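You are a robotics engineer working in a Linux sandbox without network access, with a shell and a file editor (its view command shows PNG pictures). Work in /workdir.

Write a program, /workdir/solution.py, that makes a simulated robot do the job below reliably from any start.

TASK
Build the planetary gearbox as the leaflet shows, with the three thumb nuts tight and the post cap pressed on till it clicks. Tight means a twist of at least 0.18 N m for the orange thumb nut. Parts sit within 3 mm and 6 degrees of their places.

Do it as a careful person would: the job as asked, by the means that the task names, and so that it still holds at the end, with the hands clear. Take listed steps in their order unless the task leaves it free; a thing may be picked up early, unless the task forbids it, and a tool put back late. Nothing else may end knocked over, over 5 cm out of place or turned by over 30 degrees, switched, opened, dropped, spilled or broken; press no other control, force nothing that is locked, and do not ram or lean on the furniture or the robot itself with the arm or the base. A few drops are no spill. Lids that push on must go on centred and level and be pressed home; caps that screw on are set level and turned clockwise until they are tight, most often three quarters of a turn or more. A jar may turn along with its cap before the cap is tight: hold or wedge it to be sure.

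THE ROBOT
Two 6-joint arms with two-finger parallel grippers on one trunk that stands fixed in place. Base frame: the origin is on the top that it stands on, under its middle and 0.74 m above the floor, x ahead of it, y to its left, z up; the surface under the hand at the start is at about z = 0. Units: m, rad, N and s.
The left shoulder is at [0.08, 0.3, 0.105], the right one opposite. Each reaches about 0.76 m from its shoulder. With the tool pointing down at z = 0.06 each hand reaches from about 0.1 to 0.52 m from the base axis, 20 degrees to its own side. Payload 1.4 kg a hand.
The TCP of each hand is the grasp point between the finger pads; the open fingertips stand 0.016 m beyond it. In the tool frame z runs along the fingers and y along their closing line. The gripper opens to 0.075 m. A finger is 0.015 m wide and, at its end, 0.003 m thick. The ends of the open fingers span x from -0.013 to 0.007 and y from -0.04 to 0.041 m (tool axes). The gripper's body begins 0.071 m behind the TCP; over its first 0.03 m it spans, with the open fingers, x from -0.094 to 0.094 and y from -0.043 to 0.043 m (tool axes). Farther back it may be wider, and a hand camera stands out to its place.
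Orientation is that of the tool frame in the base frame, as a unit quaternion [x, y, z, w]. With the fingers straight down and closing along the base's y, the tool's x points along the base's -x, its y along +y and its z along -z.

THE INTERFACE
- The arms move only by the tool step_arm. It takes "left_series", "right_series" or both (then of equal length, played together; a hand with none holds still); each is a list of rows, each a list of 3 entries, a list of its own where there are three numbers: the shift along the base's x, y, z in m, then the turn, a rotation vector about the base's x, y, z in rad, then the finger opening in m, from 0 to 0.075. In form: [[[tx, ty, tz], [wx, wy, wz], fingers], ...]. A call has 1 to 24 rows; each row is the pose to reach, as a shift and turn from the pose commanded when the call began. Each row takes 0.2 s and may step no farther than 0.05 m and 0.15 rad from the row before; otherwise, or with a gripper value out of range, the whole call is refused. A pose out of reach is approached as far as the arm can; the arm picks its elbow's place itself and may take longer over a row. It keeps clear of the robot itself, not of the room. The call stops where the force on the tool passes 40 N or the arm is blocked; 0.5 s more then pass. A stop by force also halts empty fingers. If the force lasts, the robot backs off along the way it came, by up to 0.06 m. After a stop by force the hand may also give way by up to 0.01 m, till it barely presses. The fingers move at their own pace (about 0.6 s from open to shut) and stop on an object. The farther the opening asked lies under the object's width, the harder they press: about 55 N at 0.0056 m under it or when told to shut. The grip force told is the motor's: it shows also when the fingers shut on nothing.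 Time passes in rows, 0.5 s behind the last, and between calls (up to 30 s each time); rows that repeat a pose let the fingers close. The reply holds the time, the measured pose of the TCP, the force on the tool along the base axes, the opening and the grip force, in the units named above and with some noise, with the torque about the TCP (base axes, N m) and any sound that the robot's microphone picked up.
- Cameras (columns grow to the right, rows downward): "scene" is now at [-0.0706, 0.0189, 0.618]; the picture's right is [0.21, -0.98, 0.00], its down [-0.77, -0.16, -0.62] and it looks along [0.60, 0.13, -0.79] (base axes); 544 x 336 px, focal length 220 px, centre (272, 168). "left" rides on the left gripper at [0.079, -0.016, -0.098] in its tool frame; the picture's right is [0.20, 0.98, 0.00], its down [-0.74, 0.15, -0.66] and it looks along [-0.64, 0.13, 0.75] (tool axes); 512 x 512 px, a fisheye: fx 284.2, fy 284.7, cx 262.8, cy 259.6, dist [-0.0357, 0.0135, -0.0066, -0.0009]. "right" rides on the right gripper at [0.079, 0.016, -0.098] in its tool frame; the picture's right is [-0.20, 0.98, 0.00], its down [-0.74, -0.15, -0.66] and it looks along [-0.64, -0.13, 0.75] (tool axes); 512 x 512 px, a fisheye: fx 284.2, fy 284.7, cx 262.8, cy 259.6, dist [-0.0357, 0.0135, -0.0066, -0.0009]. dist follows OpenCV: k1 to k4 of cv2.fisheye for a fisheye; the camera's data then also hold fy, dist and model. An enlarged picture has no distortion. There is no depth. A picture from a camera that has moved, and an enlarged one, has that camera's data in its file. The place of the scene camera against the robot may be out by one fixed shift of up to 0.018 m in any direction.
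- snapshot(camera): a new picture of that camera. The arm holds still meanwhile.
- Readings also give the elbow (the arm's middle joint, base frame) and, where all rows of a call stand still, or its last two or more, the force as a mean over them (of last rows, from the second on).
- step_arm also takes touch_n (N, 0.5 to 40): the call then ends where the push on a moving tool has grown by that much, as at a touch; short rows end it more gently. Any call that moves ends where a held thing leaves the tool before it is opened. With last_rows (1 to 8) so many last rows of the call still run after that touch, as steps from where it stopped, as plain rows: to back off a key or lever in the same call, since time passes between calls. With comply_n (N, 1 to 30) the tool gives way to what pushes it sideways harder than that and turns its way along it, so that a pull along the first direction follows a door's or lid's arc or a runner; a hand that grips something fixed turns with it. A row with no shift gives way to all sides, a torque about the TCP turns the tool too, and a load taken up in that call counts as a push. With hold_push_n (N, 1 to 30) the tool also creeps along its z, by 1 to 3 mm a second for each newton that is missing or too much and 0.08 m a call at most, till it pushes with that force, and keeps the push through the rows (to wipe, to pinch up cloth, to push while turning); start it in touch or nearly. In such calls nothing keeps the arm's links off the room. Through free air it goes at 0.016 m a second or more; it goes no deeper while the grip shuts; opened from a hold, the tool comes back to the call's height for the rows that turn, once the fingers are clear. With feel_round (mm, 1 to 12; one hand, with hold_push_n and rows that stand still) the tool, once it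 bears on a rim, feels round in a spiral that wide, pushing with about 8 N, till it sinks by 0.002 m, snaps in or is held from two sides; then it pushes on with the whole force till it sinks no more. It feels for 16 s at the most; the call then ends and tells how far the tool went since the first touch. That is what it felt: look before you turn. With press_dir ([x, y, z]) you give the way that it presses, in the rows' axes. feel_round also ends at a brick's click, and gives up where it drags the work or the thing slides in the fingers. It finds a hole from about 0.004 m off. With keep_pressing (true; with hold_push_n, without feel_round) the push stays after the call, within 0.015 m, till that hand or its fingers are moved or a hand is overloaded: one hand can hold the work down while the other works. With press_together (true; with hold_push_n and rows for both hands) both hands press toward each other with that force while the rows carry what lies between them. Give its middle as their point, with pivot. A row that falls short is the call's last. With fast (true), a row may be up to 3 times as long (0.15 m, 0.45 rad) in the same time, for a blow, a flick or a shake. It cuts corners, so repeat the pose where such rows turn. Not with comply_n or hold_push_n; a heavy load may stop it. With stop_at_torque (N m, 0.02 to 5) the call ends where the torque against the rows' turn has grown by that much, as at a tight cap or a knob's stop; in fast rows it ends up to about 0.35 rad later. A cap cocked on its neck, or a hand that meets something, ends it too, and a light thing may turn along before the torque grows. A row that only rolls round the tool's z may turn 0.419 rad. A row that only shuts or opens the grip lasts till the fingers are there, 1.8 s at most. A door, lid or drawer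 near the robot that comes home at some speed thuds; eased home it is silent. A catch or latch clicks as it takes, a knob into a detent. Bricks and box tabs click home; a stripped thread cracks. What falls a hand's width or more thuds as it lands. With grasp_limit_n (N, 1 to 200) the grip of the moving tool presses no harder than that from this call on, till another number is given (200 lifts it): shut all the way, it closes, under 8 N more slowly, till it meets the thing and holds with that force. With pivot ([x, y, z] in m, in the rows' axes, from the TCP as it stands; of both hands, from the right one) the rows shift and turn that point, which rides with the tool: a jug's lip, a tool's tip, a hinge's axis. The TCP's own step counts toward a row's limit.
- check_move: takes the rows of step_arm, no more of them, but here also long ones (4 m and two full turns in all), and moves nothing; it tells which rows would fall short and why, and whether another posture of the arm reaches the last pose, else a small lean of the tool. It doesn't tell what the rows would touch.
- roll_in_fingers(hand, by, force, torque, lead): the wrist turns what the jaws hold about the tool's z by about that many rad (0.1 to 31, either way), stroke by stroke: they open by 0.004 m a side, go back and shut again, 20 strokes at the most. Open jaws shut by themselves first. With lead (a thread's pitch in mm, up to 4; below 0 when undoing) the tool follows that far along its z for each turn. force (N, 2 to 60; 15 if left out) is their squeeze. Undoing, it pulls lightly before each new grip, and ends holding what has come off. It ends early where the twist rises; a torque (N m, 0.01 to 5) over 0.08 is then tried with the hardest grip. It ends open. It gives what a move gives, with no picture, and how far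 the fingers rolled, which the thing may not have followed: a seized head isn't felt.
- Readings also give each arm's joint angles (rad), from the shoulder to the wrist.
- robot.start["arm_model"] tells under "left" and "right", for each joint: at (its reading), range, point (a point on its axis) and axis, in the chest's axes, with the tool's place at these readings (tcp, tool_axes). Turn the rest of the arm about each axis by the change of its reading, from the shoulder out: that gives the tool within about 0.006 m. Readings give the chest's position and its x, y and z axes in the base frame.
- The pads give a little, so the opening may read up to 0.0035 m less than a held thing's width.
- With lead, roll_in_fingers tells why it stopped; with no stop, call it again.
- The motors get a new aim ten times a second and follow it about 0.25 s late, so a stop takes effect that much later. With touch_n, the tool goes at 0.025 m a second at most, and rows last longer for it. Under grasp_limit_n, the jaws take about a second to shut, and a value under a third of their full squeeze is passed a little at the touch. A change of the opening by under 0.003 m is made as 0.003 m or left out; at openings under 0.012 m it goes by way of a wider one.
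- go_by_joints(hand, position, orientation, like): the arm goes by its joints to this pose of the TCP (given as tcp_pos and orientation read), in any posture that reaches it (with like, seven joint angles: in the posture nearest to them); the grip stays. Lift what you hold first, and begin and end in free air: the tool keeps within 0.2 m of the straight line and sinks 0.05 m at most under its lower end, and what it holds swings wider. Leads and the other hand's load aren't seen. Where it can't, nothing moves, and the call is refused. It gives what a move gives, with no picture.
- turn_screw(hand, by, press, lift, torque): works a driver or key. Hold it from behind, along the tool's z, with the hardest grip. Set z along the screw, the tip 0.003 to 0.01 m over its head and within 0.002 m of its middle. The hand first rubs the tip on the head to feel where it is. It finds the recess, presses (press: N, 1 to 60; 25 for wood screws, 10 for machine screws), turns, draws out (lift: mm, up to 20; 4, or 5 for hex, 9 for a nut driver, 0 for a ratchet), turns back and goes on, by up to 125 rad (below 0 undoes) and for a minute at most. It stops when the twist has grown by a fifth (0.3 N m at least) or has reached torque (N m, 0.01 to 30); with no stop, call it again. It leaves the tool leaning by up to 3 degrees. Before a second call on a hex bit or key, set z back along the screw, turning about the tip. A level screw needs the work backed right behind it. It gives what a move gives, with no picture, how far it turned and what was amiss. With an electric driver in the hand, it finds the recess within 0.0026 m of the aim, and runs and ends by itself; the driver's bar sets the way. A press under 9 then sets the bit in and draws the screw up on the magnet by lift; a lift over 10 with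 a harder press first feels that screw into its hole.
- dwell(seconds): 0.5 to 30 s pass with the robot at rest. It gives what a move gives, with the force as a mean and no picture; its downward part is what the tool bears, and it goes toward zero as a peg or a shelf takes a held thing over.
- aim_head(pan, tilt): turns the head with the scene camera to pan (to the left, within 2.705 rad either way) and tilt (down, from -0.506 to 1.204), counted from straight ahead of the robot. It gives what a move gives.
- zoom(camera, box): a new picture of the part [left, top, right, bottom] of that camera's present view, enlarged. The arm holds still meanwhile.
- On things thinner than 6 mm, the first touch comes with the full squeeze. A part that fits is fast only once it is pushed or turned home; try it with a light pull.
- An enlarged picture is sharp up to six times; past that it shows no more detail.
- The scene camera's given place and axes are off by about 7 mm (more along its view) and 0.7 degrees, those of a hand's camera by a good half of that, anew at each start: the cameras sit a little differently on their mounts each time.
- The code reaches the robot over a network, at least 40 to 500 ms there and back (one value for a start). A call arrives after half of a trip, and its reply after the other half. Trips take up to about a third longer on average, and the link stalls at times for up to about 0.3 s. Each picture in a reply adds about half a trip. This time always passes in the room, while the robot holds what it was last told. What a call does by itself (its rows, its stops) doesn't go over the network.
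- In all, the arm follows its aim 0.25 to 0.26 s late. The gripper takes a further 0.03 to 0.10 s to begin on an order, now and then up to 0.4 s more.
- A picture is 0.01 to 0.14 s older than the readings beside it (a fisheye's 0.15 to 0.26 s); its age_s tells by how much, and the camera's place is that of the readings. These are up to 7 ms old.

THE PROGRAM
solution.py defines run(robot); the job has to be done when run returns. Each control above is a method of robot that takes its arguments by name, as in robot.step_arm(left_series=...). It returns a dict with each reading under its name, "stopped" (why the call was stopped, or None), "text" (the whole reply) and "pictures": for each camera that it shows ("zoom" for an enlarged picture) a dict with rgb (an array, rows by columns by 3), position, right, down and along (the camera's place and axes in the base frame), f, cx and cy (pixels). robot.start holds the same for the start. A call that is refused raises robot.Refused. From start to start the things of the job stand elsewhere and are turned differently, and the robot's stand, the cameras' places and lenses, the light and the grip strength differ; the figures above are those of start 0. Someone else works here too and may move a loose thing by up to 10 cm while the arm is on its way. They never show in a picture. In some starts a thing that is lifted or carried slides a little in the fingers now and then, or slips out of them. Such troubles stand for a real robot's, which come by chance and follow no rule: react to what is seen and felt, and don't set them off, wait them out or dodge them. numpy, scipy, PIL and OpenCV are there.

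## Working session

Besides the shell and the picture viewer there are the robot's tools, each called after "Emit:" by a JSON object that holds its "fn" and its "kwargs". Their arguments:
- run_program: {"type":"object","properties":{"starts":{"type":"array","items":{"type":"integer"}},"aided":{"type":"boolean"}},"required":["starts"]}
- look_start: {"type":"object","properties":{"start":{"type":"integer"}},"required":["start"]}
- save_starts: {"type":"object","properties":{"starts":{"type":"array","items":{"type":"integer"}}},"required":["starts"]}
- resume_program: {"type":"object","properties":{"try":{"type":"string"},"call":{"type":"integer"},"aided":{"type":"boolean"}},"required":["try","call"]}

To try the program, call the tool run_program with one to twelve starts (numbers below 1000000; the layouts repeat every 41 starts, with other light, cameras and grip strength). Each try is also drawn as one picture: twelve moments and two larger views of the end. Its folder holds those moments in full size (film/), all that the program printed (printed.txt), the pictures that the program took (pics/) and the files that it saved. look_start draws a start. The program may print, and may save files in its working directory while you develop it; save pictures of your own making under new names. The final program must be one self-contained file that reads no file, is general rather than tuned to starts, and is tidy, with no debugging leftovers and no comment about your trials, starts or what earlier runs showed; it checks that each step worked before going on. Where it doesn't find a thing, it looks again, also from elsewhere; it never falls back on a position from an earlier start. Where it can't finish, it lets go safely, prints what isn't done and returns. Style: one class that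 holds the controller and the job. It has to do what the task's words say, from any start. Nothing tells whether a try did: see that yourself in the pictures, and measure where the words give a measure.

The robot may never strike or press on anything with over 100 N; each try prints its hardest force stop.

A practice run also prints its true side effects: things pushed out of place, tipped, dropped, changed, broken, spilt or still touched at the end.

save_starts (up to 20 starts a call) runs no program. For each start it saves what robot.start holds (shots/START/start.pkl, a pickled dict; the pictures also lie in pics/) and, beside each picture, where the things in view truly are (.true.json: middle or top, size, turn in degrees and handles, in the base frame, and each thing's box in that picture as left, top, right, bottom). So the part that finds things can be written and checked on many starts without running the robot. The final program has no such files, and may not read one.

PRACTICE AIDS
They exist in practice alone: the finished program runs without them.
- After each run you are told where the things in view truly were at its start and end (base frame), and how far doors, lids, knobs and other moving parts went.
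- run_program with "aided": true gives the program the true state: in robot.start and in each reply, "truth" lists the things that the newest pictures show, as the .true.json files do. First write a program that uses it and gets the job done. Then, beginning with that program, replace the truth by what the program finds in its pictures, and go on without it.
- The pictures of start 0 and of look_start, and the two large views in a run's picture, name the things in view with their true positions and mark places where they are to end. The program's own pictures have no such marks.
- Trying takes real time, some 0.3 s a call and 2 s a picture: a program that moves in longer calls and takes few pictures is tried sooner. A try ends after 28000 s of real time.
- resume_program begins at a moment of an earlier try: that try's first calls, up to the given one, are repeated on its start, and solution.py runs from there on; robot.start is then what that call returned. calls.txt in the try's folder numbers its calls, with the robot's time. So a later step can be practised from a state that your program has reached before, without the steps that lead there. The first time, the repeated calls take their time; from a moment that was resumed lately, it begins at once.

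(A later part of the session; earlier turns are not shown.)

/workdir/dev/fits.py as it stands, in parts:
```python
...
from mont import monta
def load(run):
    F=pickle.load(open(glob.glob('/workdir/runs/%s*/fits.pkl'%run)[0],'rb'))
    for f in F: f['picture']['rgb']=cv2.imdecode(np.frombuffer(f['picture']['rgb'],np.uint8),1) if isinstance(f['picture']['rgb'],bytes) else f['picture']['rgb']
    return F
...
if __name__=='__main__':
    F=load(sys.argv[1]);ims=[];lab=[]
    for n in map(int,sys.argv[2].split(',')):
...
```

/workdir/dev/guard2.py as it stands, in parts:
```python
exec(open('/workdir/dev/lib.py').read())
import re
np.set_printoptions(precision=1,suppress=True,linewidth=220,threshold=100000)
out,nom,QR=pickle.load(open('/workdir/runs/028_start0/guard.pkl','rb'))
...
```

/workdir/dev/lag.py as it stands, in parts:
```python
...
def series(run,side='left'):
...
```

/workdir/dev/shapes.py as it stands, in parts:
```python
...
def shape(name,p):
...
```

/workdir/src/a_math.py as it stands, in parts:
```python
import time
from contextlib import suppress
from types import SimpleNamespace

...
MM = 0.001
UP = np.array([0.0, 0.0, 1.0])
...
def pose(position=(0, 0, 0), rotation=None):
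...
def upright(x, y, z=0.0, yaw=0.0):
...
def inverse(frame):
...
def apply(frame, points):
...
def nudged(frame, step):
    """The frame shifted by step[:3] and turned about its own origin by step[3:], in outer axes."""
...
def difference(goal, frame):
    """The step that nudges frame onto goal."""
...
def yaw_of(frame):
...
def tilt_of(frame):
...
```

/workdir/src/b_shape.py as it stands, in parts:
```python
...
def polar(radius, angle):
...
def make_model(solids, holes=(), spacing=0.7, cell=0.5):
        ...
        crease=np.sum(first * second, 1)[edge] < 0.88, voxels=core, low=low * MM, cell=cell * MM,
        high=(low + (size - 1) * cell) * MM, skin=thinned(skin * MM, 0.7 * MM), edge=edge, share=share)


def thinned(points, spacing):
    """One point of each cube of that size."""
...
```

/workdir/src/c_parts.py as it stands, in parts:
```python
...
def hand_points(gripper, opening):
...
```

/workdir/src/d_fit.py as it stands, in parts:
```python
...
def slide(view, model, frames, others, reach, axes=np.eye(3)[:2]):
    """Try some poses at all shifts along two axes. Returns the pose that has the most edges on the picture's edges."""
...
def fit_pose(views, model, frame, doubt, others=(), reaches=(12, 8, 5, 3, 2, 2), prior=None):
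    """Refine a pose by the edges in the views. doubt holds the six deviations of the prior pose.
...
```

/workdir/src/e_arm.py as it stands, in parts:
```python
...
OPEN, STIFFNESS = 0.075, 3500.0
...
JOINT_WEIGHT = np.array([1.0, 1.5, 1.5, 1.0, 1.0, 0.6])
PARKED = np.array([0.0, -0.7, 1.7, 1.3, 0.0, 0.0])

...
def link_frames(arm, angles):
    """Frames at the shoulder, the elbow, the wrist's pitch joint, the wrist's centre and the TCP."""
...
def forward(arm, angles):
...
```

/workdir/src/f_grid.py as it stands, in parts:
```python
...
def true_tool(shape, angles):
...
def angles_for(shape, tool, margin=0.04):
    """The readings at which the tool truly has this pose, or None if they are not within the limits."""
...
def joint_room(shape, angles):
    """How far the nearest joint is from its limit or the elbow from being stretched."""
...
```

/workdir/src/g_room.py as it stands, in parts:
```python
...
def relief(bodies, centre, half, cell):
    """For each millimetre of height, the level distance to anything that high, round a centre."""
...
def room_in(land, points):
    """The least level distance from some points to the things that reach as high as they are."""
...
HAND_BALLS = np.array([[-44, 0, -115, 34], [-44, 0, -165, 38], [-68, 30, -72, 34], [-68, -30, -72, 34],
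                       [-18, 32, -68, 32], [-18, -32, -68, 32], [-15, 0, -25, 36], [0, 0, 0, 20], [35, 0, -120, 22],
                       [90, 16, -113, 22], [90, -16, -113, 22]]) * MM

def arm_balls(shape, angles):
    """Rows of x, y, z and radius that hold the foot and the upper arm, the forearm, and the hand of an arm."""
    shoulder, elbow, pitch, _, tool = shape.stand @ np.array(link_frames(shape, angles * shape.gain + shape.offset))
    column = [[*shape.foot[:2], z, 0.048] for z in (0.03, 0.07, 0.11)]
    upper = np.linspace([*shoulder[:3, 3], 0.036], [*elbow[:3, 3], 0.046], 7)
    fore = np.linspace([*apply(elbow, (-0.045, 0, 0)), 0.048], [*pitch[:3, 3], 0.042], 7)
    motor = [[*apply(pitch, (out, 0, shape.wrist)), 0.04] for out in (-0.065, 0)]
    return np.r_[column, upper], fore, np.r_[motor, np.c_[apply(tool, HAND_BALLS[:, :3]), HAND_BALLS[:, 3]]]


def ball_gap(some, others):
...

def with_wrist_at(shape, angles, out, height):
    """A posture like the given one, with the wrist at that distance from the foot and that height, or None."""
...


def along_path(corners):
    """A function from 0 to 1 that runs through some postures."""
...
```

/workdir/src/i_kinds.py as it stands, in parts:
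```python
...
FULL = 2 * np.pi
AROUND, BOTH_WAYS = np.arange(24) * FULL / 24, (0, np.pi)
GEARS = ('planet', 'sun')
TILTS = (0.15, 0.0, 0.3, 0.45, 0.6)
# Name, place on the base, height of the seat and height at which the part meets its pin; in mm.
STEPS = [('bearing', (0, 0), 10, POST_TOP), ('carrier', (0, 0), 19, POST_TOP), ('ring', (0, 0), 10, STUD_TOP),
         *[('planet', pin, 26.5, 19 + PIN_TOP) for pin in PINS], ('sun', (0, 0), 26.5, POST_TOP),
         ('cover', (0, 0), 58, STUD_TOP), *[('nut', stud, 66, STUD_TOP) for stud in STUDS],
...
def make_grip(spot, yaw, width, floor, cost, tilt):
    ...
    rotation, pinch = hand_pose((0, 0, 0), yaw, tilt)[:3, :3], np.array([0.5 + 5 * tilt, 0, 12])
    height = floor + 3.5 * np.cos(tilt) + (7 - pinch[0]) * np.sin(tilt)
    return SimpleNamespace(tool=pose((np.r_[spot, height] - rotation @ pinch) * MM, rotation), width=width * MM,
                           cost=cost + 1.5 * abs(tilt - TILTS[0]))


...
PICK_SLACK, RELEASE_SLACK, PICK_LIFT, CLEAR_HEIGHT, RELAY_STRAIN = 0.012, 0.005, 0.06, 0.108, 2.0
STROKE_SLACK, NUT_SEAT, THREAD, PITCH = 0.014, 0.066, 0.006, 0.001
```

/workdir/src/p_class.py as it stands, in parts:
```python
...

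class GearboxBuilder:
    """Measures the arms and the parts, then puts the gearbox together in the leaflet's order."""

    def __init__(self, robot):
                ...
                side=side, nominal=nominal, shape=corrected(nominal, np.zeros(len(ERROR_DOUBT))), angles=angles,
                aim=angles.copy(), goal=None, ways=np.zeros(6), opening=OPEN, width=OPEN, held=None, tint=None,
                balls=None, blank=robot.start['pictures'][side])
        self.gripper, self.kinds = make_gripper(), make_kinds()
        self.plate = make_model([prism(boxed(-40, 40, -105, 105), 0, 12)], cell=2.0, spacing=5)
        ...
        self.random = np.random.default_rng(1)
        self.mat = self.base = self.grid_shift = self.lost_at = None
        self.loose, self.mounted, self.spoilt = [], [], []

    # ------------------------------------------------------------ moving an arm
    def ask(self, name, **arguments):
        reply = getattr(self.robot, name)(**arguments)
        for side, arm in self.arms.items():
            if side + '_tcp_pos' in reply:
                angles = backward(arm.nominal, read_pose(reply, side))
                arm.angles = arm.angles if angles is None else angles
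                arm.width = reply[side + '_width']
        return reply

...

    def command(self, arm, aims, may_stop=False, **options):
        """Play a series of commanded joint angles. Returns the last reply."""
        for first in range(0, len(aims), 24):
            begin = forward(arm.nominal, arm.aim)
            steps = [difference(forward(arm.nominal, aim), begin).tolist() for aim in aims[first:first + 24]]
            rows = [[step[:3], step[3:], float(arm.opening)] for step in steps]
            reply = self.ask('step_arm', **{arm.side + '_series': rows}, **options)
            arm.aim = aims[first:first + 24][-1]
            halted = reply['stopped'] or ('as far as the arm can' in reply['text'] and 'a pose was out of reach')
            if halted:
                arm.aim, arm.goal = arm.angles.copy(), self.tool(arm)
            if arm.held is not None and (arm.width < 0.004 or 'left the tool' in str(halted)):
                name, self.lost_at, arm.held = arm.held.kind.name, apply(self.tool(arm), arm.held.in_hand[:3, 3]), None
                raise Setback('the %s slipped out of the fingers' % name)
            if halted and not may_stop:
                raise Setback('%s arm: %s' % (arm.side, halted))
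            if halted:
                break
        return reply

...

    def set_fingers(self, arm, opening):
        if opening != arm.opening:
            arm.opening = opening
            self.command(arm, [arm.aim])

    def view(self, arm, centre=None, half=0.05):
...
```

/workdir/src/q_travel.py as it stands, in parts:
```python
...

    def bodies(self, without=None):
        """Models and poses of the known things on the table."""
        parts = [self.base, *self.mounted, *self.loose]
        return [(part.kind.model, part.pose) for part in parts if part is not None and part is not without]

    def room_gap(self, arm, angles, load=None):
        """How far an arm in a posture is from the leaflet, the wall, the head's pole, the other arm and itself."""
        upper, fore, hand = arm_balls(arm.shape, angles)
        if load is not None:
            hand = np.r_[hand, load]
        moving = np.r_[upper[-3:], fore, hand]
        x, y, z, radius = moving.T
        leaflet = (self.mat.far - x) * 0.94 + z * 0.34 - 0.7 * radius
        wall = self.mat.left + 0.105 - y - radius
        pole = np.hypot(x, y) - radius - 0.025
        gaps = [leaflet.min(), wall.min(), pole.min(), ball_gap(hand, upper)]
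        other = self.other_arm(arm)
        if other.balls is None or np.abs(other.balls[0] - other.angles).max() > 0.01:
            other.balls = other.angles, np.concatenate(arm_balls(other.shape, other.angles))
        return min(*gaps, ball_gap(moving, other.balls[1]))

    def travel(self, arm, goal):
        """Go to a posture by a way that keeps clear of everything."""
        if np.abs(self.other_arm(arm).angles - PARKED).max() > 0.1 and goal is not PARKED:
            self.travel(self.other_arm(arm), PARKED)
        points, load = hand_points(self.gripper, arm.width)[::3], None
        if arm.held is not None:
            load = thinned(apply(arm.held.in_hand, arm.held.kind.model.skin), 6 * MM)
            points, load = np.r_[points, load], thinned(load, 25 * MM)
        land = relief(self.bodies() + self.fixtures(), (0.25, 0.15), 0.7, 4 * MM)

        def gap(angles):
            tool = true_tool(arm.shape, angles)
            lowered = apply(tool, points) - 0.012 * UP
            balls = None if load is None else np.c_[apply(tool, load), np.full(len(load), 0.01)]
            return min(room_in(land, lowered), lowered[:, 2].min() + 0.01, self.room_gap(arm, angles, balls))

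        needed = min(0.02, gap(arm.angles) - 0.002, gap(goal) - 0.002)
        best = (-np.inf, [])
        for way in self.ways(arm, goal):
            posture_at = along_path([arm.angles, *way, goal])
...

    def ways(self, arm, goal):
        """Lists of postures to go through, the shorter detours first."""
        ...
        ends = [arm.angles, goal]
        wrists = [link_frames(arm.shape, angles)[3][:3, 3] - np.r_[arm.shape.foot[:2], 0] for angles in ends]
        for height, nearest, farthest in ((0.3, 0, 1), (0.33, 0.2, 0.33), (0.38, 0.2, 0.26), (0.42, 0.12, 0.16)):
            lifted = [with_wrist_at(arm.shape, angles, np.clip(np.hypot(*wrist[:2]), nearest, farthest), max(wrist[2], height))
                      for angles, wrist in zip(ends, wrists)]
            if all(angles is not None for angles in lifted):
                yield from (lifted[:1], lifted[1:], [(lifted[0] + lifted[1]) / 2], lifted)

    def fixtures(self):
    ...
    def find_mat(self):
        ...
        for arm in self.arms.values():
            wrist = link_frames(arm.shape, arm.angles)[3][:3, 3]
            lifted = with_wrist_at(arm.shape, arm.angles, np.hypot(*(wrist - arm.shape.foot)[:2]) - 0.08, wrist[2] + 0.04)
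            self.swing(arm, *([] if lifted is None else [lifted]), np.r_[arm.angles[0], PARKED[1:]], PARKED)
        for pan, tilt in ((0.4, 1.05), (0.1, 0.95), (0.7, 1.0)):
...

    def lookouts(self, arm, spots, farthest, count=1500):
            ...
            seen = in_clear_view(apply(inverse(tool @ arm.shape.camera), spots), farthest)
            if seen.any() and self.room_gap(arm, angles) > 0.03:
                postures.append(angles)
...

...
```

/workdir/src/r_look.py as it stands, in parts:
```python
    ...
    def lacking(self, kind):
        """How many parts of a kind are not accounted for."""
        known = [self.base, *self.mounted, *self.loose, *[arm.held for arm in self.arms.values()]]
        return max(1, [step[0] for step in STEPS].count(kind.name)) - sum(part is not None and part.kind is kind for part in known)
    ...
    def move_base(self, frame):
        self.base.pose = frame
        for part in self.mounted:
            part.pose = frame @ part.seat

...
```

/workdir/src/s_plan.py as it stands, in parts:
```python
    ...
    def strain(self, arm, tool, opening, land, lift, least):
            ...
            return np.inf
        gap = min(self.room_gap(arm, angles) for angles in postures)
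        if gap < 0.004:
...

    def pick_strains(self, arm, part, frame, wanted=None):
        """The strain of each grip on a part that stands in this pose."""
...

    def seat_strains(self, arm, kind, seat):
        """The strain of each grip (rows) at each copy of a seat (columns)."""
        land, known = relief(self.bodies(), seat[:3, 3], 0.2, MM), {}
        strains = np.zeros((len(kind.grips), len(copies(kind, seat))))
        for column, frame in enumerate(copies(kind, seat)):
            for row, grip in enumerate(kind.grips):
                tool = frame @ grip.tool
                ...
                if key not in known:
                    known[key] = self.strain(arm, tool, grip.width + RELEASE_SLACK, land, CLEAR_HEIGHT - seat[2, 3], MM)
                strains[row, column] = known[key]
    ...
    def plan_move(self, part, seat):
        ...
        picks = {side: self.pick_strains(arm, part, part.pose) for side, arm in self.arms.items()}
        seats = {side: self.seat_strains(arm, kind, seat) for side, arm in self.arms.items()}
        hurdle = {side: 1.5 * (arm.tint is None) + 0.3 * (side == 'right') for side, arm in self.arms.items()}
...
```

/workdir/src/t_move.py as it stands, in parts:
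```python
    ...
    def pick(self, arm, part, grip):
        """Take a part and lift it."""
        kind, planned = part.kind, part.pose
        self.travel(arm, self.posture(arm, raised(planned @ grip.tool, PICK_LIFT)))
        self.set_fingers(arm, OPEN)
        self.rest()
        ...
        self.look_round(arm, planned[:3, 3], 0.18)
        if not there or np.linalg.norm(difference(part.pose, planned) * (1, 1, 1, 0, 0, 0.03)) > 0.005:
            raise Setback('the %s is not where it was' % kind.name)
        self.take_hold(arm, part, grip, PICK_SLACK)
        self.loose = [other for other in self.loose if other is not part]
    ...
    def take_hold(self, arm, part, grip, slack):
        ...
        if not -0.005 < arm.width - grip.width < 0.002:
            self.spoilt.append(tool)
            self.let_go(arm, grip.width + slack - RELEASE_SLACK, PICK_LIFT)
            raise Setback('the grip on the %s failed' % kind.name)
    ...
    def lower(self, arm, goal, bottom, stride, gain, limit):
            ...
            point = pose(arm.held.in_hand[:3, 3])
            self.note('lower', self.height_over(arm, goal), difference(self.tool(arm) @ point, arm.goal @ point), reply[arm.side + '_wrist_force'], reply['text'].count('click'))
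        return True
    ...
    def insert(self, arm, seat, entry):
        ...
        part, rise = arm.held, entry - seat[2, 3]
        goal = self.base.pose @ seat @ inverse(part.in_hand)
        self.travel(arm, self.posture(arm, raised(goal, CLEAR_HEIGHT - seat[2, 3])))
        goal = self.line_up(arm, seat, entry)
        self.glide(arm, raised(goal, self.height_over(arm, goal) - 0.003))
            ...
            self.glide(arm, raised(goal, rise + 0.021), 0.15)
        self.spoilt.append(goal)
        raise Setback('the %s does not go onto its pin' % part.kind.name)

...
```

```bash
cd /workdir; df -h . /tmp | tail -2; cp -r src /tmp/src_ctx4; python - <<'E'
import re
def sub(f,a,b,n=1):
    s=open('src/'+f).read();assert s.count(a)>=1,(f,a);assert n==0 or s.count(a)==n,(f,a,s.count(a));open('src/'+f,'w').write(s.replace(a,b))
sub('a_math.py','import time\n','import re\n')
sub('e_arm.py','PARKED = np.array([0.0, -0.7, 1.7, 1.3, 0.0, 0.0])','PARKED = np.array([0.0, -0.7, 1.0, 1.3, 0.0, 0.0])')
sub('b_shape.py',', edge=edge, share=share)',')')
sub('g_room.py','''[0, 0, 0, 20], [35, 0, -120, 22],
                       [90, 16, -113, 22], [90, -16, -113, 22]]) * MM''','''[0, 0, 0, 20], [35, 0, -120, 18]]) * MM''')
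sub('g_room.py','''    return np.r_[column, upper], fore, np.r_[motor, np.c_[apply(tool, HAND_BALLS[:, :3]), HAND_BALLS[:, 3]]]
''','''    camera = [[*apply(tool @ shape.camera, (0, 0, -0.015)), 0.022]]
    return np.r_[column, upper], fore, np.r_[motor, np.c_[apply(tool, HAND_BALLS[:, :3]), HAND_BALLS[:, 3]], camera]
''')
sub('g_room.py','''    column = [[*shape.foot[:2], z, 0.048] for z in (0.03, 0.07, 0.11)]
''','''    column = [[*shape.foot[:2], z, 0.048] for z in (0.03, 0.07, 0.11)]
    column += [[*shape.foot[:2] + (0, y), 0, 0.036] for y in (-0.075, -0.04, 0.04, 0.075)]
''')
sub('i_kinds.py','TILTS = (0.15, 0.0, 0.3, 0.45, 0.6)','TILTS = (0.15, 0.0, 0.3, 0.45, 0.6, -0.15, -0.3)')
sub('i_kinds.py','''+ (7 - pinch[0]) * np.sin(tilt)
''','''+ ((7 if tilt > 0 else -4.5) - pinch[0]) * np.sin(tilt)
''')
sub('i_kinds.py','cost=cost + 1.5 * abs(tilt - TILTS[0]))','cost=cost + 1.5 * abs(tilt - TILTS[0]) + 2 * max(-tilt, 0))')
sub('i_kinds.py','STROKE_SLACK, NUT_SEAT, THREAD, PITCH = 0.014, 0.066, 0.006, 0.001\n','''STROKE_SLACK, NUT_SEAT, THREAD, PITCH, TIGHT_TWIST = 0.014, 0.066, 0.006, 0.001, 0.38
LIGHT_GRIP, FULL_GRIP, GUARD_ZONE = 15, 200, 0.045
''')
# class
sub('p_class.py','''held=None, tint=None,
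                balls=None, blank=robot.start['pictures'][side])''','''held=None, tint=None,
                blank=robot.start['pictures'][side])
            self.arms[side].parked_balls = np.concatenate(arm_balls(self.arms[side].shape, PARKED))''')
sub('p_class.py','''        self.mat = self.base = self.grid_shift = self.lost_at = None
        self.loose, self.mounted, self.spoilt = [], [], []
''','''        self.mat = self.base = self.grid_shift = self.lost_at = self.threaded = None
        self.loose, self.mounted, self.spoilt = [], [], []
        self.clicks = 0
''')
sub('p_class.py','''        reply = getattr(self.robot, name)(**arguments)
''','''        try:
            reply = getattr(self.robot, name)(**arguments)
        except self.robot.Refused as refusal:
            raise Setback('%s was refused: %s' % (name, refusal))
        self.clicks += 'click' in reply['text']
''')
sub('p_class.py','''    def command(self, arm, aims, may_stop=False, **options):
        """Play a series of commanded joint angles. Returns the last reply."""
        for first in range(0, len(aims), 24):
            begin = forward(arm.nominal, arm.aim)
            steps = [difference(forward(arm.nominal, aim), begin).tolist() for aim in aims[first:first + 24]]
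            rows = [[step[:3], step[3:], float(arm.opening)] for step in steps]
            reply = self.ask('step_arm', **{arm.side + '_series': rows}, **options)
''','''    def series(self, arm, aims, opening):
        begin = forward(arm.nominal, arm.aim)
        steps = [difference(forward(arm.nominal, aim), begin).tolist() for aim in aims]
        return {arm.side + '_series': [[step[:3], step[3:], float(opening)] for step in steps]}

    def command(self, arm, aims, **options):
        """Play a series of commanded joint angles. Returns the last reply."""
        for first in range(0, len(aims), 24):
            reply = self.ask('step_arm', **self.series(arm, aims[first:first + 24], arm.opening), **options)
''')
sub('p_class.py','''            if halted and not may_stop:
                raise Setback('%s arm: %s' % (arm.side, halted))
            if halted:
                break
''','''            if halted:
                raise Setback('%s arm: %s' % (arm.side, halted))
''')
sub('p_class.py','''    def set_fingers(self, arm, opening):
        if opening != arm.opening:
            arm.opening = opening
            self.command(arm, [arm.aim])
''','''    def set_fingers(self, arm, opening, force=FULL_GRIP):
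        if opening != arm.opening:
            arm.opening = opening
            self.command(arm, [arm.aim], grasp_limit_n=force)
''')
s=open('src/q_travel.py').read()
a=s.index('    def bodies(');b=s.index('    def ways(')
s=s[:a]+'''    def bodies(self, without=None):
        """Models and poses of the known things on the table."""
        parts = [self.base, *self.mounted, self.threaded, *self.loose]
        return [(part.kind.model, part.pose) for part in parts if part is not None and part is not without]

    def gaps(self, arm, angles, load=np.zeros((0, 4))):
        """About how far an arm in a posture is from the leaflet and the wall, and from the robot's own body."""
        upper, fore, hand = arm_balls(arm.shape, angles)
        hand = np.r_[hand, load]
        moving = np.r_[upper[-3:], fore, hand]
        x, y, z, radius = moving.T
        leaflet = (self.mat.far - x) * 0.94 + z * 0.34 - 0.7 * radius
        wall = self.mat.left + 0.105 - y - radius
        pole = np.hypot(x, y) - radius - np.interp(z, (0.03, 0.12), (0.06, 0.02))
        own = min(pole.min(), ball_gap(hand, upper), ball_gap(moving, self.other_arm(arm).parked_balls))
        return min(leaflet.min(), wall.min()), own

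    def barred(self, arm, postures, opening):
        """Which of a series of postures the robot would not go to, while the other arm parks."""
        other = self.other_arm(arm)
        parking = other.aim + np.outer(np.minimum(np.arange(1, len(postures) + 1) / 4, 1), PARKED - other.aim)
        reply = self.ask('check_move', **self.series(arm, postures, opening), **self.series(other, parking, OPEN))
        rows = re.findall(r'\\d+', reply.get(arm.side + ' hand would fall short', '').split('(')[0])
        return np.isin(np.arange(len(postures)) + 1, np.array(rows, int))

    def travel(self, arm, goal):
        """Go to a posture by a way that keeps clear of everything."""
        if goal is not PARKED:
            self.park(self.other_arm(arm))
        points, load = hand_points(self.gripper, arm.width)[::3], np.zeros((0, 3))
        if arm.held is not None:
            load = thinned(apply(arm.held.in_hand, arm.held.kind.model.skin), 6 * MM)
            points, load = np.r_[points, load], thinned(load, 25 * MM)
        land = relief(self.bodies() + self.fixtures(), (0.25, 0.15), 0.7, 4 * MM)

        def gaps(angles):
            tool = true_tool(arm.shape, angles)
            lowered = apply(tool, points) - 0.012 * UP
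            balls = np.c_[apply(tool, load), np.full(len(load), 0.01)]
            return np.array([room_in(land, lowered), lowered[:, 2].min() + 0.01, *self.gaps(arm, angles, balls)])

        needed = np.minimum(np.minimum(gaps(arm.angles), gaps(goal)) - 0.002, 0.02)
        best = (-0.02, None)
        for way in self.ways(arm, goal):
            postures = list(map(along_path([arm.angles, *way, goal]), np.linspace(0.02, 0.98, 40)))
            least = np.min([gaps(angles) for angles in postures], 0)
            margin = np.min(least - needed)
            if margin > best[0] and not (least[3] < GUARD_ZONE and self.barred(arm, postures[1::2], arm.opening).any()):
                best = (margin, way)
            if best[0] >= 0:
                break
        if best[1] is None:
            raise Setback('there is no free way for the %s arm' % arm.side)
        self.swing(arm, *best[1], goal)

    def parked(self, arm):
        return np.abs(arm.angles - PARKED).max() < 0.1

    def park(self, arm):
        if not self.parked(arm):
            self.travel(arm, PARKED)

'''+s[b:]
s=s.replace("self.room_gap(arm, angles) > 0.03","min(self.gaps(arm, angles)) > 0.03")
s=s.replace("np.r_[arm.angles[0], PARKED[1:]], PARKED)","np.r_[arm.angles[0], PARKED[1:] + (0, 0.7, 0, 0, 0)], PARKED)")
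open('src/q_travel.py','w').write(s)
s=open('src/s_plan.py').read()
a=s.index('        gap = min(self.room_gap');b=s.index('    def pick_strains')
s=s[:a]+'''        outer, own = np.min([self.gaps(arm, angles) for angles in postures], 0)
        if outer < 0.004 or own < -0.025:
            return np.inf
        joints = min(joint_room(arm.shape, angles) for angles in postures)
        tried = sum(np.linalg.norm(difference(tool, other) * (40, 40, 40, 3, 3, 3)) < 1 for other in self.spoilt)
        shortfalls = np.clip([1 - room / (least + 3 * MM), 1 - outer / 0.035, 0.5 - own / 0.07, 1 - joints / 0.2], 0, 1)
        strain = 2.5 * np.sum(shortfalls ** 2) + 0.15 * abs(postures[0][5]) + 0.4 * abs(postures[0][4]) + 2 * tried
        return strain + (self.guard_strain(arm, tool, postures[1], opening) if own < GUARD_ZONE else 0)

    def guard_strain(self, arm, tool, above, opening):
        """Ask whether the robot lets the hand come down to a pose near its body, and with how much play."""
        shifts = [np.r_[polar(play, way), -play / 2, 0, 0, 0] for play in (3 * MM, 7 * MM) for way in AROUND[::4]]
        around = [angles_for(arm.shape, nudged(tool, shift), 0.0) for shift in shifts]
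        outside = with_wrist_at(arm.shape, above, max(0.26, wrist_place(arm.shape, above)[0]), 0.33)
        if outside is None or any(angles is None for angles in around):
            return np.inf
        barred = self.barred(arm, [*np.linspace(arm.aim, outside, 6)[1:], above, *around], opening)
        return np.inf if barred[5:12].any() else 1.5 * barred[12:].any()

'''+s[b:]
open('src/s_plan.py','w').write(s)
sub('g_room.py','''def with_wrist_at(''','''def wrist_place(shape, angles):
    """The wrist's level distance from the foot, and its height."""
    wrist = link_frames(shape, angles)[3][:3, 3]
    return np.linalg.norm((wrist - shape.foot)[:2]), wrist[2]


def with_wrist_at(''')
sub('q_travel.py','''        wrists = [link_frames(arm.shape, angles)[3][:3, 3] - np.r_[arm.shape.foot[:2], 0] for angles in ends]
''','''        wrists = [wrist_place(arm.shape, angles) for angles in ends]
''')
sub('q_travel.py','''np.clip(np.hypot(*wrist[:2]), nearest, farthest), max(wrist[2], height))
                      for angles, wrist in zip(ends, wrists)]
            if all(angles is not None for angles in lifted):
                yield from (lifted[:1], lifted[1:], [(lifted[0] + lifted[1]) / 2], lifted)
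''','''np.clip(out, nearest, farthest), np.clip(z, height, 0.42))
                      for angles, (out, z) in zip(ends, wrists)]
            if all(angles is not None for angles in lifted):
                yield from (lifted[:1], lifted[1:], [(lifted[0] + lifted[1]) / 2], lifted)
''')
sub('q_travel.py','''            wrist = link_frames(arm.shape, arm.angles)[3][:3, 3]
            lifted = with_wrist_at(arm.shape, arm.angles, np.hypot(*(wrist - arm.shape.foot)[:2]) - 0.08, wrist[2] + 0.04)
''','''            out, height = wrist_place(arm.shape, arm.angles)
            lifted = with_wrist_at(arm.shape, arm.angles, out - 0.08, height + 0.04)
''')
sub('t_move.py','''        kind, planned = part.kind, part.pose
        self.travel(''','''        kind, planned = part.kind, part.pose
        self.spoilt.append(planned @ grip.tool)
        self.travel(''')
sub('t_move.py','''> 0.005:
            raise Setback('the %s is not where''','''> 0.005:
            self.spoilt.pop()
            raise Setback('the %s is not where''')
sub('t_move.py','''            self.spoilt.append(tool)
''','')
sub('t_move.py','''        self.spoilt.append(goal)
''','')
sub('t_move.py','''        goal = self.base.pose @ seat @ inverse(part.in_hand)
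        self.travel(''','''        goal = self.base.pose @ seat @ inverse(part.in_hand)
        self.spoilt.append(goal)
        self.travel(''')
E
cat > /tmp/g6.py <<'E'
__name__='x'
exec(open('/workdir/dev/guard2.py').read())
class R: start=pickle.load(open('/workdir/shots/0/start.pkl','rb'))
g=GearboxBuilder(R);g.mat=SimpleNamespace(near=0.15,far=0.5,left=0.45,right=-0.2);arm=g.arms['left']
for m in (0,1,2):
    G=[g.gaps(arm,d[3])[1]*1e3 for d in D if d[2]=='hit' and (d[0][1] if d[0][0]=='random' else 1)==m]
    print(m,np.percentile(G,[0,1,5,25,50,75,95,99,100]))
print(g.gaps(arm,PARKED),g.gaps(arm,arm.angles))
out,h=wrist_place(arm.shape,arm.angles);l=with_wrist_at(arm.shape,arm.angles,out-.08,h+.04)
p=along_path([arm.angles,l,np.r_[0,PARKED[1:]+(0,.7,0,0,0)],PARKED])
print(np.array([np.r_[forward(N,p(s))[:3,3],g.gaps(arm,p(s))]*1e3 for s in np.linspace(0,1,12)]))
E
python /tmp/g6.py
```

```text
/dev/vda        252G  3.1G   79G   4% /
/dev/vda        252G  3.1G   79G   4% /
0 [-50.1 -46.  -31.6 -17.5  -4.3   7.4  16.4  20.4  26.5]
1 [-15.1 -13.5  -5.    4.7  14.3  19.7  33.2  38.   42.8]
2 [-27.5 -25.9 -15.9   6.1  17.9  25.9  34.2  41.6  42.8]
(np.float64(0.19127684347514598), np.float64(0.1563185579463509)) (np.float64(0.0663028665278077), np.float64(0.08774608037374626))
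[[399.8 296.4 130.7  66.3  87.7]
 [371.4 296.5 150.4 106.5  83.7]
 [341.3 296.6 164.9 146.8  76.9]
 [326.1 297.1 182.8 181.1  77.4]
 [315.1 297.7 201.5 192.4  81.3]
 [302.9 298.4 218.5 192.   81. ]
 [289.6 299.  233.8 191.6  81.7]
 [275.7 299.6 247.2 191.3  78.3]
 [276.5 299.7 301.5 191.3 101.9]
 [271.2 299.7 369.6 191.3 126.3]
 [253.2 299.7 435.5 191.3 144.8]
 [223.4 299.7 496.9 191.3 156.3]]
```

```bash
cd /workdir; cat > src/u_fix.py <<'E'

    # ------------------------------------------------------------ the nuts

    def stroke_plan(self, nut):
        """The arm, the grip and the first and last heading of the longest clockwise stroke that there is at a nut."""
        land, best = relief(self.bodies(), nut[:3, 3], 0.2, MM), (0.3, None)
        headings = np.arange(72) * FULL / 36
        for arm, tilt in product(self.ready_arms(), TILTS[:5]):
            grip, first, roll = make_grip((0, 0), 0, 25.5, 5, 0, tilt), None, 0
            tools = [nut @ upright(0, 0, 0, heading) @ grip.tool for heading in headings[:36]]
            free = [self.strain(arm, tool, grip.width + STROKE_SLACK, land, 0.025, 3 * MM) < np.inf for tool in tools]
            for heading, tool, can in zip(headings, tools * 2, free * 2):
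                if not can:
                    first = None
                    continue
                if first is None or abs(self.posture(arm, tool)[5] - roll) > 1:
                    first = heading
                roll = self.posture(arm, tool)[5]
                merit = (heading - first) * (1 - 0.8 * tilt) * (0.8 if self.parked(arm) else 1)
                best = max(best, (merit, (arm, grip, heading, first)), key=lambda option: option[0])
        if best[1] is None:
            raise Setback('no hand can turn at the nut')
        return best[1]

    def wind(self, arm, nut, grip, first, last, pace=1.0):
        """Turn the hand about a nut's axis from one heading to another. Returns the twist that it then exerts."""
        def posture_at(share):
            return self.posture(arm, nut @ upright(0, 0, 0, first + share * (last - first)) @ grip.tool)

        return self.follow(arm, self.paced(arm, posture_at, pace))[arm.side + '_moment'][2]

    def grip_nut(self, arm, part, grip, heading, force):
        """Look where the nut is by now, and shut the fingers on it. Returns its pose at its seat."""
        self.rest()
        base, _ = self.measure_base(arm)
        nut = upright(*apply(base, part.seat[:3, 3])[:2], NUT_SEAT)
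        for _ in range(2):
            self.creep(arm, nut @ upright(0, 0, 0, heading) @ grip.tool, 0.7)
        self.note('at nut', difference(self.tool(arm), arm.goal))
        self.set_fingers(arm, 0.0, force)
        if abs(arm.width - grip.width) > 0.005:
            raise Setback('the nut is not on its stud')
        return nut

    def tighten(self, part):
        """Run a nut down its thread with a light grip, which slips at the seat, and make it tight with a firm one."""
        nut = upright(*part.pose[:2, 3], NUT_SEAT)
        arm, grip, first, last = self.stroke_plan(nut)
        self.note('stroke', arm.side, first, last, grip.cost)
        tool = nut @ upright(0, 0, 0, first) @ grip.tool
        self.travel(arm, self.posture(arm, raised(tool, 0.025)))
        self.set_fingers(arm, grip.width + STROKE_SLACK)
        self.glide(arm, tool)
        needed, twists, tight = FULL * THREAD / PITCH / (first - last), [], False
        while not tight:
            if len(twists) > 1.6 * needed + 2:
                raise Setback('the nut does not get tight')
            nut = self.grip_nut(arm, part, grip, first, LIGHT_GRIP)
            twists.append(self.wind(arm, nut, grip, first, last))
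            self.note('turn', twists[-1], difference(self.tool(arm), arm.goal))
            self.set_fingers(arm, grip.width + STROKE_SLACK)
            self.wind(arm, nut, grip, last, first)
            friction = np.clip(np.median(twists), 0, 0.12)
            if twists[-1] > friction + 0.08 or len(twists) > 1.05 * needed:
                tight = self.pull_tight(arm, part, grip, first, max(last, first - 0.9), friction + TIGHT_TWIST)
        self.glide(arm, raised(arm.goal, 0.04))

    def pull_tight(self, arm, part, grip, first, last, twist):
        """Turn a nut on in small steps with a firm grip. Tells whether the twist was reached."""
        nut, heading, reached = self.grip_nut(arm, part, grip, first, FULL_GRIP), first, 0
        while heading > last + 0.07 and reached < 2:
            felt = self.wind(arm, nut, grip, heading, heading - 0.07, 0.3)
            self.note('tight', felt, twist, difference(self.tool(arm), arm.goal))
            reached += felt > twist
            heading -= 0.07
        self.set_fingers(arm, grip.width + STROKE_SLACK)
        self.wind(arm, nut, grip, heading, first)
        return reached == 2
E
cat > src/v_job.py <<'E'

    # ------------------------------------------------------------ the job

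    def hover_over(self, kind, seat):
        """Bring an open hand over a seat, as if to take a part from there. Returns the arm and the grip."""
        options = [(strain + grip.cost + self.parked(arm), arm, grip) for arm in self.ready_arms()
                   for grip, (strain,) in zip(kind.grips, self.seat_strains(arm, kind, [self.base.pose @ seat]))]
        strain, arm, grip = min(options, key=lambda option: option[0])
        if strain == np.inf:
            raise Setback('no hand reaches the place of the %s' % kind.name)
        self.travel(arm, self.posture(arm, raised(self.base.pose @ seat @ grip.tool, CLEAR_HEIGHT - seat[2, 3])))
        return arm, grip

    def find_on_pin(self, kind, seat, entry):
        """Look from above for a part on its pin. Returns it, or None."""
        above = raised(self.base.pose @ seat, CLEAR_HEIGHT - seat[2, 3] + 0.02)
        near = [arm for arm in self.ready_arms() if apart(self.tool(arm), above) < kind.radius + 0.02]
        arm = near[0] if near else self.hover_over(kind, seat)[0]
        self.set_fingers(arm, OPEN)
        self.rest()
        base, others = self.measure_base(arm)[0], self.blockers(arm, self.threaded)
        best = (None, 0.3)
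        for heights in (np.unique([0, kind.standoff]), np.arange(0, entry - seat[2, 3], 0.007)):
            view = self.view(arm, apply(base @ seat, (kind.height / 2 + np.mean(heights)) * UP),
                             max(0.04, kind.radius + 0.015) + np.ptp(heights) / 3)
            for height in heights:
                trials = [base @ raised(seat, height) @ trial for trial in kind.trials]
                _, frame = slide(view, kind.model, trials, others, 0.004, np.array([UP, 0.2 * view.frame[:3, 0]]))
                fit = fit_pose([view], kind.model, frame, (0.0004, 0.0004, 0.004, 0.01, 0.01, 0.1), others, (5, 3, 2, 2))
                best = max(best, fit, key=lambda option: option[1])
            if best[1] > 0.45:
                break
        frame, confirmed = best
        self.note('on pin', kind.name, view, base @ seat if frame is None else frame, confirmed, others, None if frame is None else difference(frame, base @ seat))
        return None if frame is None else SimpleNamespace(kind=kind, pose=frame, seat=inverse(base) @ frame, in_hand=None)

    def fetch(self, kind, seat):
        """Pick up a part so that it can go to its seat. Returns the arm and the part's pose on the base."""
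        for _ in range(4):
            if not self.search(lambda: any(part.kind is kind for part in self.loose), self.lost_at):
                raise Failure('the %s is not to be found' % kind.name)
            part = min((part for part in self.loose if part.kind is kind), key=lambda part: apart(part.pose, self.base.pose))
            arm, grip, goal = self.plan_move(part, self.base.pose @ seat)
            if arm.tint is None:
                self.prepare(arm)
                continue
            self.pick(arm, part, grip)
            if goal[2, 3] > MM:
                return arm, inverse(self.base.pose) @ goal
            self.put_down(arm, goal)
        raise Setback('the %s could not be taken in a good grip' % kind.name)

    def press_home(self, part, seat):
        """Take hold of a part that hangs on its pin, and bring it down."""
        seat = copy_like(part.kind, seat, part.seat)
        arm, grip = self.hover_over(part.kind, seat)
        self.take_hold(arm, part, grip, RELEASE_SLACK + 0.002)
        self.threaded = None
        goal = self.base.pose @ seat @ inverse(part.in_hand)
        self.glide(arm, raised(goal, self.height_over(arm, goal) + 0.002), 0.15)
        self.work_down(arm, goal)
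        self.let_go(arm, arm.width + 0.0015, CLEAR_HEIGHT - seat[2, 3] - part.kind.standoff)

    def back_off(self):
        """After a setback: draw the working hand up, and stand what it holds on the table."""
        for arm in self.ready_arms():
            if self.parked(arm):
                continue
            if arm.held is None and arm.opening == 0:
                self.set_fingers(arm, min(arm.width + RELEASE_SLACK, OPEN))
            near = self.base is not None and apart(self.tool(arm), self.base.pose) < 0.18
            with suppress(Setback):
                self.glide(arm, raised(self.tool(arm), max(0.01, (0.135 if near else 0.07) - self.tool(arm)[2, 3])))
            if arm.held is not None:
                spots = [spot for spot in self.free_spots(arm.held, 40) if self.strain(
                    arm, spot @ inverse(arm.held.in_hand), arm.width + 0.009,
                    relief(self.bodies() + self.fixtures(), spot[:3, 3], 0.2, MM), PICK_LIFT, 2 * MM) < 1.5]
                if not spots:
                    raise Setback('there is no place to put the %s down' % arm.held.kind.name)
                self.put_down(arm, spots[0])
            self.set_fingers(arm, OPEN)
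            self.rest()
            self.look_round(arm, self.tool(arm)[:3, 3] * (1, 1, 0), 0.2)

    def mount(self, name, place, height, entry):
        """One step of the leaflet, until the part is seen at its seat and is fast where it has to be."""
        kind, seat, entry = self.kinds[name], upright(*np.multiply(place, MM), height * MM), entry * MM
        self.spoilt, self.clicks = [], 0
        upset = touched = tightened = False
        for _ in range(24):
            try:
                if upset:
                    self.back_off()
                    upset = False
                if touched and (self.threaded is not None or self.lacking(kind) > 0):
                    self.threaded = self.find_on_pin(kind, seat, entry)
                part, touched = self.threaded, self.threaded is not None
                rise = np.inf if part is None else part.seat[2, 3] - seat[2, 3] - 2 * MM
                if part is None:
                    arm, goal = self.fetch(kind, seat)
                    touched = True
                    self.insert(arm, goal, entry)
                    self.let_go(arm, arm.width + 0.0015, CLEAR_HEIGHT - seat[2, 3] - kind.standoff)
                elif rise > kind.standoff or (name == 'cap' and not self.clicks):
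                    self.press_home(part, seat)
                elif name == 'nut' and (rise > 0 or not tightened):
                    self.tighten(part)
                    tightened = True
                else:
                    self.mounted.append(part)
                    self.threaded = self.lost_at = None
                    return
            except Setback as setback:
                print(setback)
                self.note('SETBACK', setback)
                upset = True
        raise Failure('the %s could not be mounted' % name)

    def survey(self):
        self.find_mat()
        self.prepare(self.arms['left'])
        self.search(lambda: all(self.lacking(kind) <= 0 for kind in self.kinds.values()))
        if self.base is None:
            raise Failure('the base is not to be found')

    def build(self):
        """The whole job. The hands end parked, and what is not done is printed."""
        try:
            if self.base is None:
                self.survey()
            for step in STEPS[len(self.mounted):]:
                self.mount(*step)
            print('The gearbox is built.')
        except (Setback, Failure) as failure:
            print('Stopped because %s. Not done: %s.' % (failure, ', '.join(step[0] for step in STEPS[len(self.mounted):])))
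            with suppress(Setback):
                self.back_off()
        for arm in self.ready_arms():
            with suppress(Setback):
                self.park(arm)
E
python - <<'E'
def sub(f,a,b,n=1):
    s=open('src/'+f).read();assert s.count(a)>=1,(f,a);assert n==0 or s.count(a)==n,(f,a,s.count(a));open('src/'+f,'w').write(s.replace(a,b))
sub('a_math.py','from types import','from itertools import product\nfrom types import')
sub('i_kinds.py','0.001, 0.38','0.001, 0.28')
sub('i_kinds.py','15, 200, 0.045','15, 200, 0.05')
sub('p_class.py','''class GearboxBuilder:''','''class Failure(Exception):
    """The job cannot go on."""


class GearboxBuilder:''')
sub('q_travel.py','''    def bodies(''','''    def ready_arms(self):
        return [arm for arm in self.arms.values() if arm.tint is not None]

    def bodies(''')
sub('r_look.py','known = [self.base, *self.mounted, *self.loose,','known = [self.base, *self.mounted, self.threaded, *self.loose,')
sub('r_look.py','''        for part in self.mounted:
            part.pose''','''        for part in self.mounted + [self.threaded] * (self.threaded is not None):
            part.pose''')
sub('s_plan.py','''    def seat_strains(self, arm, kind, seat):
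        """The strain of each grip (rows) at each copy of a seat (columns)."""
        land, known = relief(self.bodies(), seat[:3, 3], 0.2, MM), {}
        strains = np.zeros((len(kind.grips), len(copies(kind, seat))))
        for column, frame in enumerate(copies(kind, seat)):
''','''    def seat_strains(self, arm, kind, seats):
        """The strain of each grip (rows) at some copies of a seat (columns)."""
        land, known = relief(self.bodies(self.threaded), seats[0][:3, 3], 0.2, MM), {}
        strains = np.zeros((len(kind.grips), len(seats)))
        for column, frame in enumerate(seats):
''')
sub('s_plan.py','CLEAR_HEIGHT - seat[2, 3], MM)','CLEAR_HEIGHT - frame[2, 3], MM)')
sub('s_plan.py','self.seat_strains(arm, kind, seat) for','self.seat_strains(arm, kind, copies(kind, seat)) for')
sub('t_move.py',", reply['text'].count('click'))",", self.clicks)")
E
cat > dev/rec.py <<'E'
import pickle
class Rec:
    """records all calls of the robot"""
    def __init__(s,robot): s.robot=robot;s.start=robot.start;s.Refused=robot.Refused;s.log=[('start',{},robot.start)];s.tag=None;s.t=0
    def __getattr__(s,fn):
        def f(**kw):
            r=getattr(s.robot,fn)(**kw);s.t=r.get('t',s.t)
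            s.log.append((fn,{} if fn=='check_move' else dict(kw,tag=s.tag),{k:v for k,v in r.items() if k!='pictures'}));return r
        return f
E
cat > dev/harness.py <<'E'
exec(open('/workdir/dev/lib.py').read())
import time,copy
from rec import Rec
cv2.setNumThreads(1)
np.set_printoptions(precision=1,suppress=True,linewidth=220)
def fmt(x):
    if isinstance(x,np.ndarray) and x.shape==(4,4): return '(%.1f %.1f %.1f y%.1f t%.1f)'%(*x[:3,3]*1e3,np.degrees(yaw_of(x)),np.degrees(tilt_of(x)))
    if isinstance(x,np.ndarray) and x.shape==(6,): return '[%.1f %.1f %.1f|%.1f %.1f %.1f]'%(*x[:3]*1e3,*np.degrees(x[3:]))
    if isinstance(x,(float,np.floating)): return '%.4g'%x
    if isinstance(x,SimpleNamespace) or (isinstance(x,list) and x and isinstance(x[0],tuple)): return ''
    return str(x)
class Dev(GearboxBuilder):
    def note(s,*a):
        R=s.robot;n=len(R.log)-1+R.offset
        R.notes.write('%d %s\n'%(n,' '.join(fmt(x) for x in a)));R.notes.flush()
        if len(a)>5 and isinstance(a[2],SimpleNamespace):
            names={id(k.model):k.name for k in s.kinds.values()};names.update({id(m):i for i,m in enumerate(s.gripper.blockers)})
            p=a[2].picture
            pickle.dump(dict(n=n,what=a[0],kind=a[1],picture={**p,'rgb':cv2.imencode('.png',p['rgb'])[1].tobytes()},cam=a[2].frame,frame=a[3],conf=a[4],others=[(names[id(m)],f) for m,f in a[5] if id(m) in names]),R.fits);R.fits.flush()
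    def state(s):
        def P(p): return None if p is None else {**vars(p),'kind':p.kind.name}
        return copy.deepcopy(dict(arms={k:{**{x:y for x,y in vars(a).items() if x!='blank'},'held':P(a.held)} for k,a in s.arms.items()},mat=s.mat,base=P(s.base),loose=[P(p) for p in s.loose],mounted=[P(p) for p in s.mounted],grid_shift=s.grid_shift,random=s.random))
    def restore(s,d):
        def P(p): return None if p is None else SimpleNamespace(**{**p,'kind':s.kinds[p['kind']]})
        s.arms={k:SimpleNamespace(**{**vars(s.arms[k]),**a,'held':P(a['held'])}) for k,a in d['arms'].items()}
        s.mat,s.grid_shift,s.random=d['mat'],d['grid_shift'],d['random'];s.base=P(d['base']);s.loose=[P(p) for p in d['loose']];s.mounted=[P(p) for p in d['mounted']]
    def checkpoint(s,label):
        R=s.robot;n=len(R.log)-1+R.offset;R.states[n]=s.state();s.note('CHECKPOINT',label,'t=',R.t,'real',time.time()-R.t0,'cpu',time.process_time())
    def mount(s,*step):
        s.checkpoint(step[0]);return super().mount(*step)
def begin(robot,resume=None):
    R=Rec(robot);R.offset=0;R.notes=open('notes.txt','w');R.fits=open('fits.pkl','wb');R.states={};R.t0=time.time()
    if resume:
        R.offset=resume[1];d=pickle.load(open('/workdir/runs/%s/states.pkl'%resume[0],'rb'));R.start=d['start'];g=Dev(R);g.restore(d[resume[1]])
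        R.states={k:v for k,v in d.items() if k!='start' and k<=resume[1]}
    else: g=Dev(R)
    return g
def end(g):
    R=g.robot;g.checkpoint('END')
    import resource;g.note('mem MB',resource.getrusage(resource.RUSAGE_SELF).ru_maxrss/1024)
    pickle.dump({'start':R.start,**R.states},open('states.pkl','wb'))
    pickle.dump([(fn,kw,{k:v for k,v in r.items() if k!='pictures'}) for fn,kw,r in R.log],open('log.pkl','wb'))
E
python - <<'E'
s=open('/workdir/dev/fits.py').read()
s=s.replace("""    F=pickle.load(open(glob.glob('/workdir/runs/%s*/fits.pkl'%run)[0],'rb'))
    for f in F: f""","""    F=[];h=open(sorted(glob.glob('/workdir/runs/%s/fits.pkl'%run)+glob.glob('/workdir/runs/%s_*/fits.pkl'%run))[0],'rb')
    while h.peek(1):
        f=pickle.load(h);F+=[x for x in (f if isinstance(f,list) else [f]) if only is None or x['n'] in only]
    for f in F: f""").replace("def load(run):","def load(run,only=None):").replace("F=load(sys.argv[1]);","F=load(sys.argv[1],list(map(int,sys.argv[2].split(','))));")
open('/workdir/dev/fits.py','w').write(s)
E
cat > dev/show.sh <<'E'
#!/bin/bash
# usage: show.sh RUN pattern
for R in $(ls -d /workdir/runs/$1 /workdir/runs/$1_* 2>/dev/null); do echo "== $(basename $R)"; grep -E "$2" $R/notes.txt | cut -c1-${3:-140}; done
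E
cat > solution.py <<'E'
exec(open('/workdir/dev/harness.py').read())
def run(robot):
    g=begin(robot)
    try: g.build()
    finally: end(g)
E
cat > /tmp/t1.py <<'E'
exec(open('/workdir/dev/harness.py').read())
import resource
d=pickle.load(open('/workdir/runs/026_start87/states.pkl','rb'))
class R:
    start=d['start'];Refused=ValueError
    n=0
    def check_move(**k): R.n+=1;return {'text':'','stopped':None}
g=GearboxBuilder(R);g.note=lambda *a:print(' '.join(fmt(x) for x in a));print(resource.getrusage(resource.RUSAGE_SELF).ru_maxrss/1024)
for n,step in zip(sorted(k for k in d if k!='start'),STEPS):
    Dev.restore(g,d[n]);kind=g.kinds[step[0]];t=time.time();R.n=0
    part=min((p for p in g.loose if p.kind is kind),key=lambda p:apart(p.pose,g.base.pose))
    arm,grip,goal=g.plan_move(part,g.base.pose@upright(*np.multiply(step[1],MM),step[2]*MM));print(n,time.time()-t,R.n,grip.cost)
t=time.time();g.note(*g.stroke_plan(g.base.pose@upright(0,0.0622,0.066))[2:],time.time()-t)
print(resource.getrusage(resource.RUSAGE_SELF).ru_maxrss/1024)
E
python /tmp/t1.py
```

```text
187.00390625
plan bearing left 0.06351 (301.2 195.7 10.0 y-68.2 t0.0)
68 0.4609107971191406 1 0.0
plan carrier left 0.8319 (301.3 196.1 19.0 y21.8 t0.0)
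126 0.4688386917114258 28 0.0
plan ring left 0.4201 (301.6 196.2 10.0 y21.9 t0.0)
177 0.5868630409240723 13 0.0
plan planet left 0.1396 (271.5 200.3 26.5 y-38.3 t0.0)
230 0.6538047790527344 33 0.0
plan planet left 1.047 (312.7 168.1 26.5 y-98.2 t0.0)
275 0.3721132278442383 0 0.6749999999999999
plan planet left 0.6536 (320.0 220.0 26.5 y-8.1 t0.0)
320 0.48085808753967285 19 0.22499999999999998
plan sun left 1.229 (301.7 196.1 26.5 y81.9 t0.0)
365 0.48093104362487793 2 0.6749999999999999
plan cover left 0.6755 (301.2 195.5 58.0 y21.6 t0.0)
415 0.3363034725189209 0 0.0
plan nut left 0.7649 (362.9 186.7 66.0 y111.9 t0.0)
459 0.5082433223724365 0 0.0
plan nut left 0.3711 (278.6 254.3 66.0 y142.0 t0.0)
686 1.3846714496612549 166 0.0
9.599 5.585 0.1766
259.140625
```

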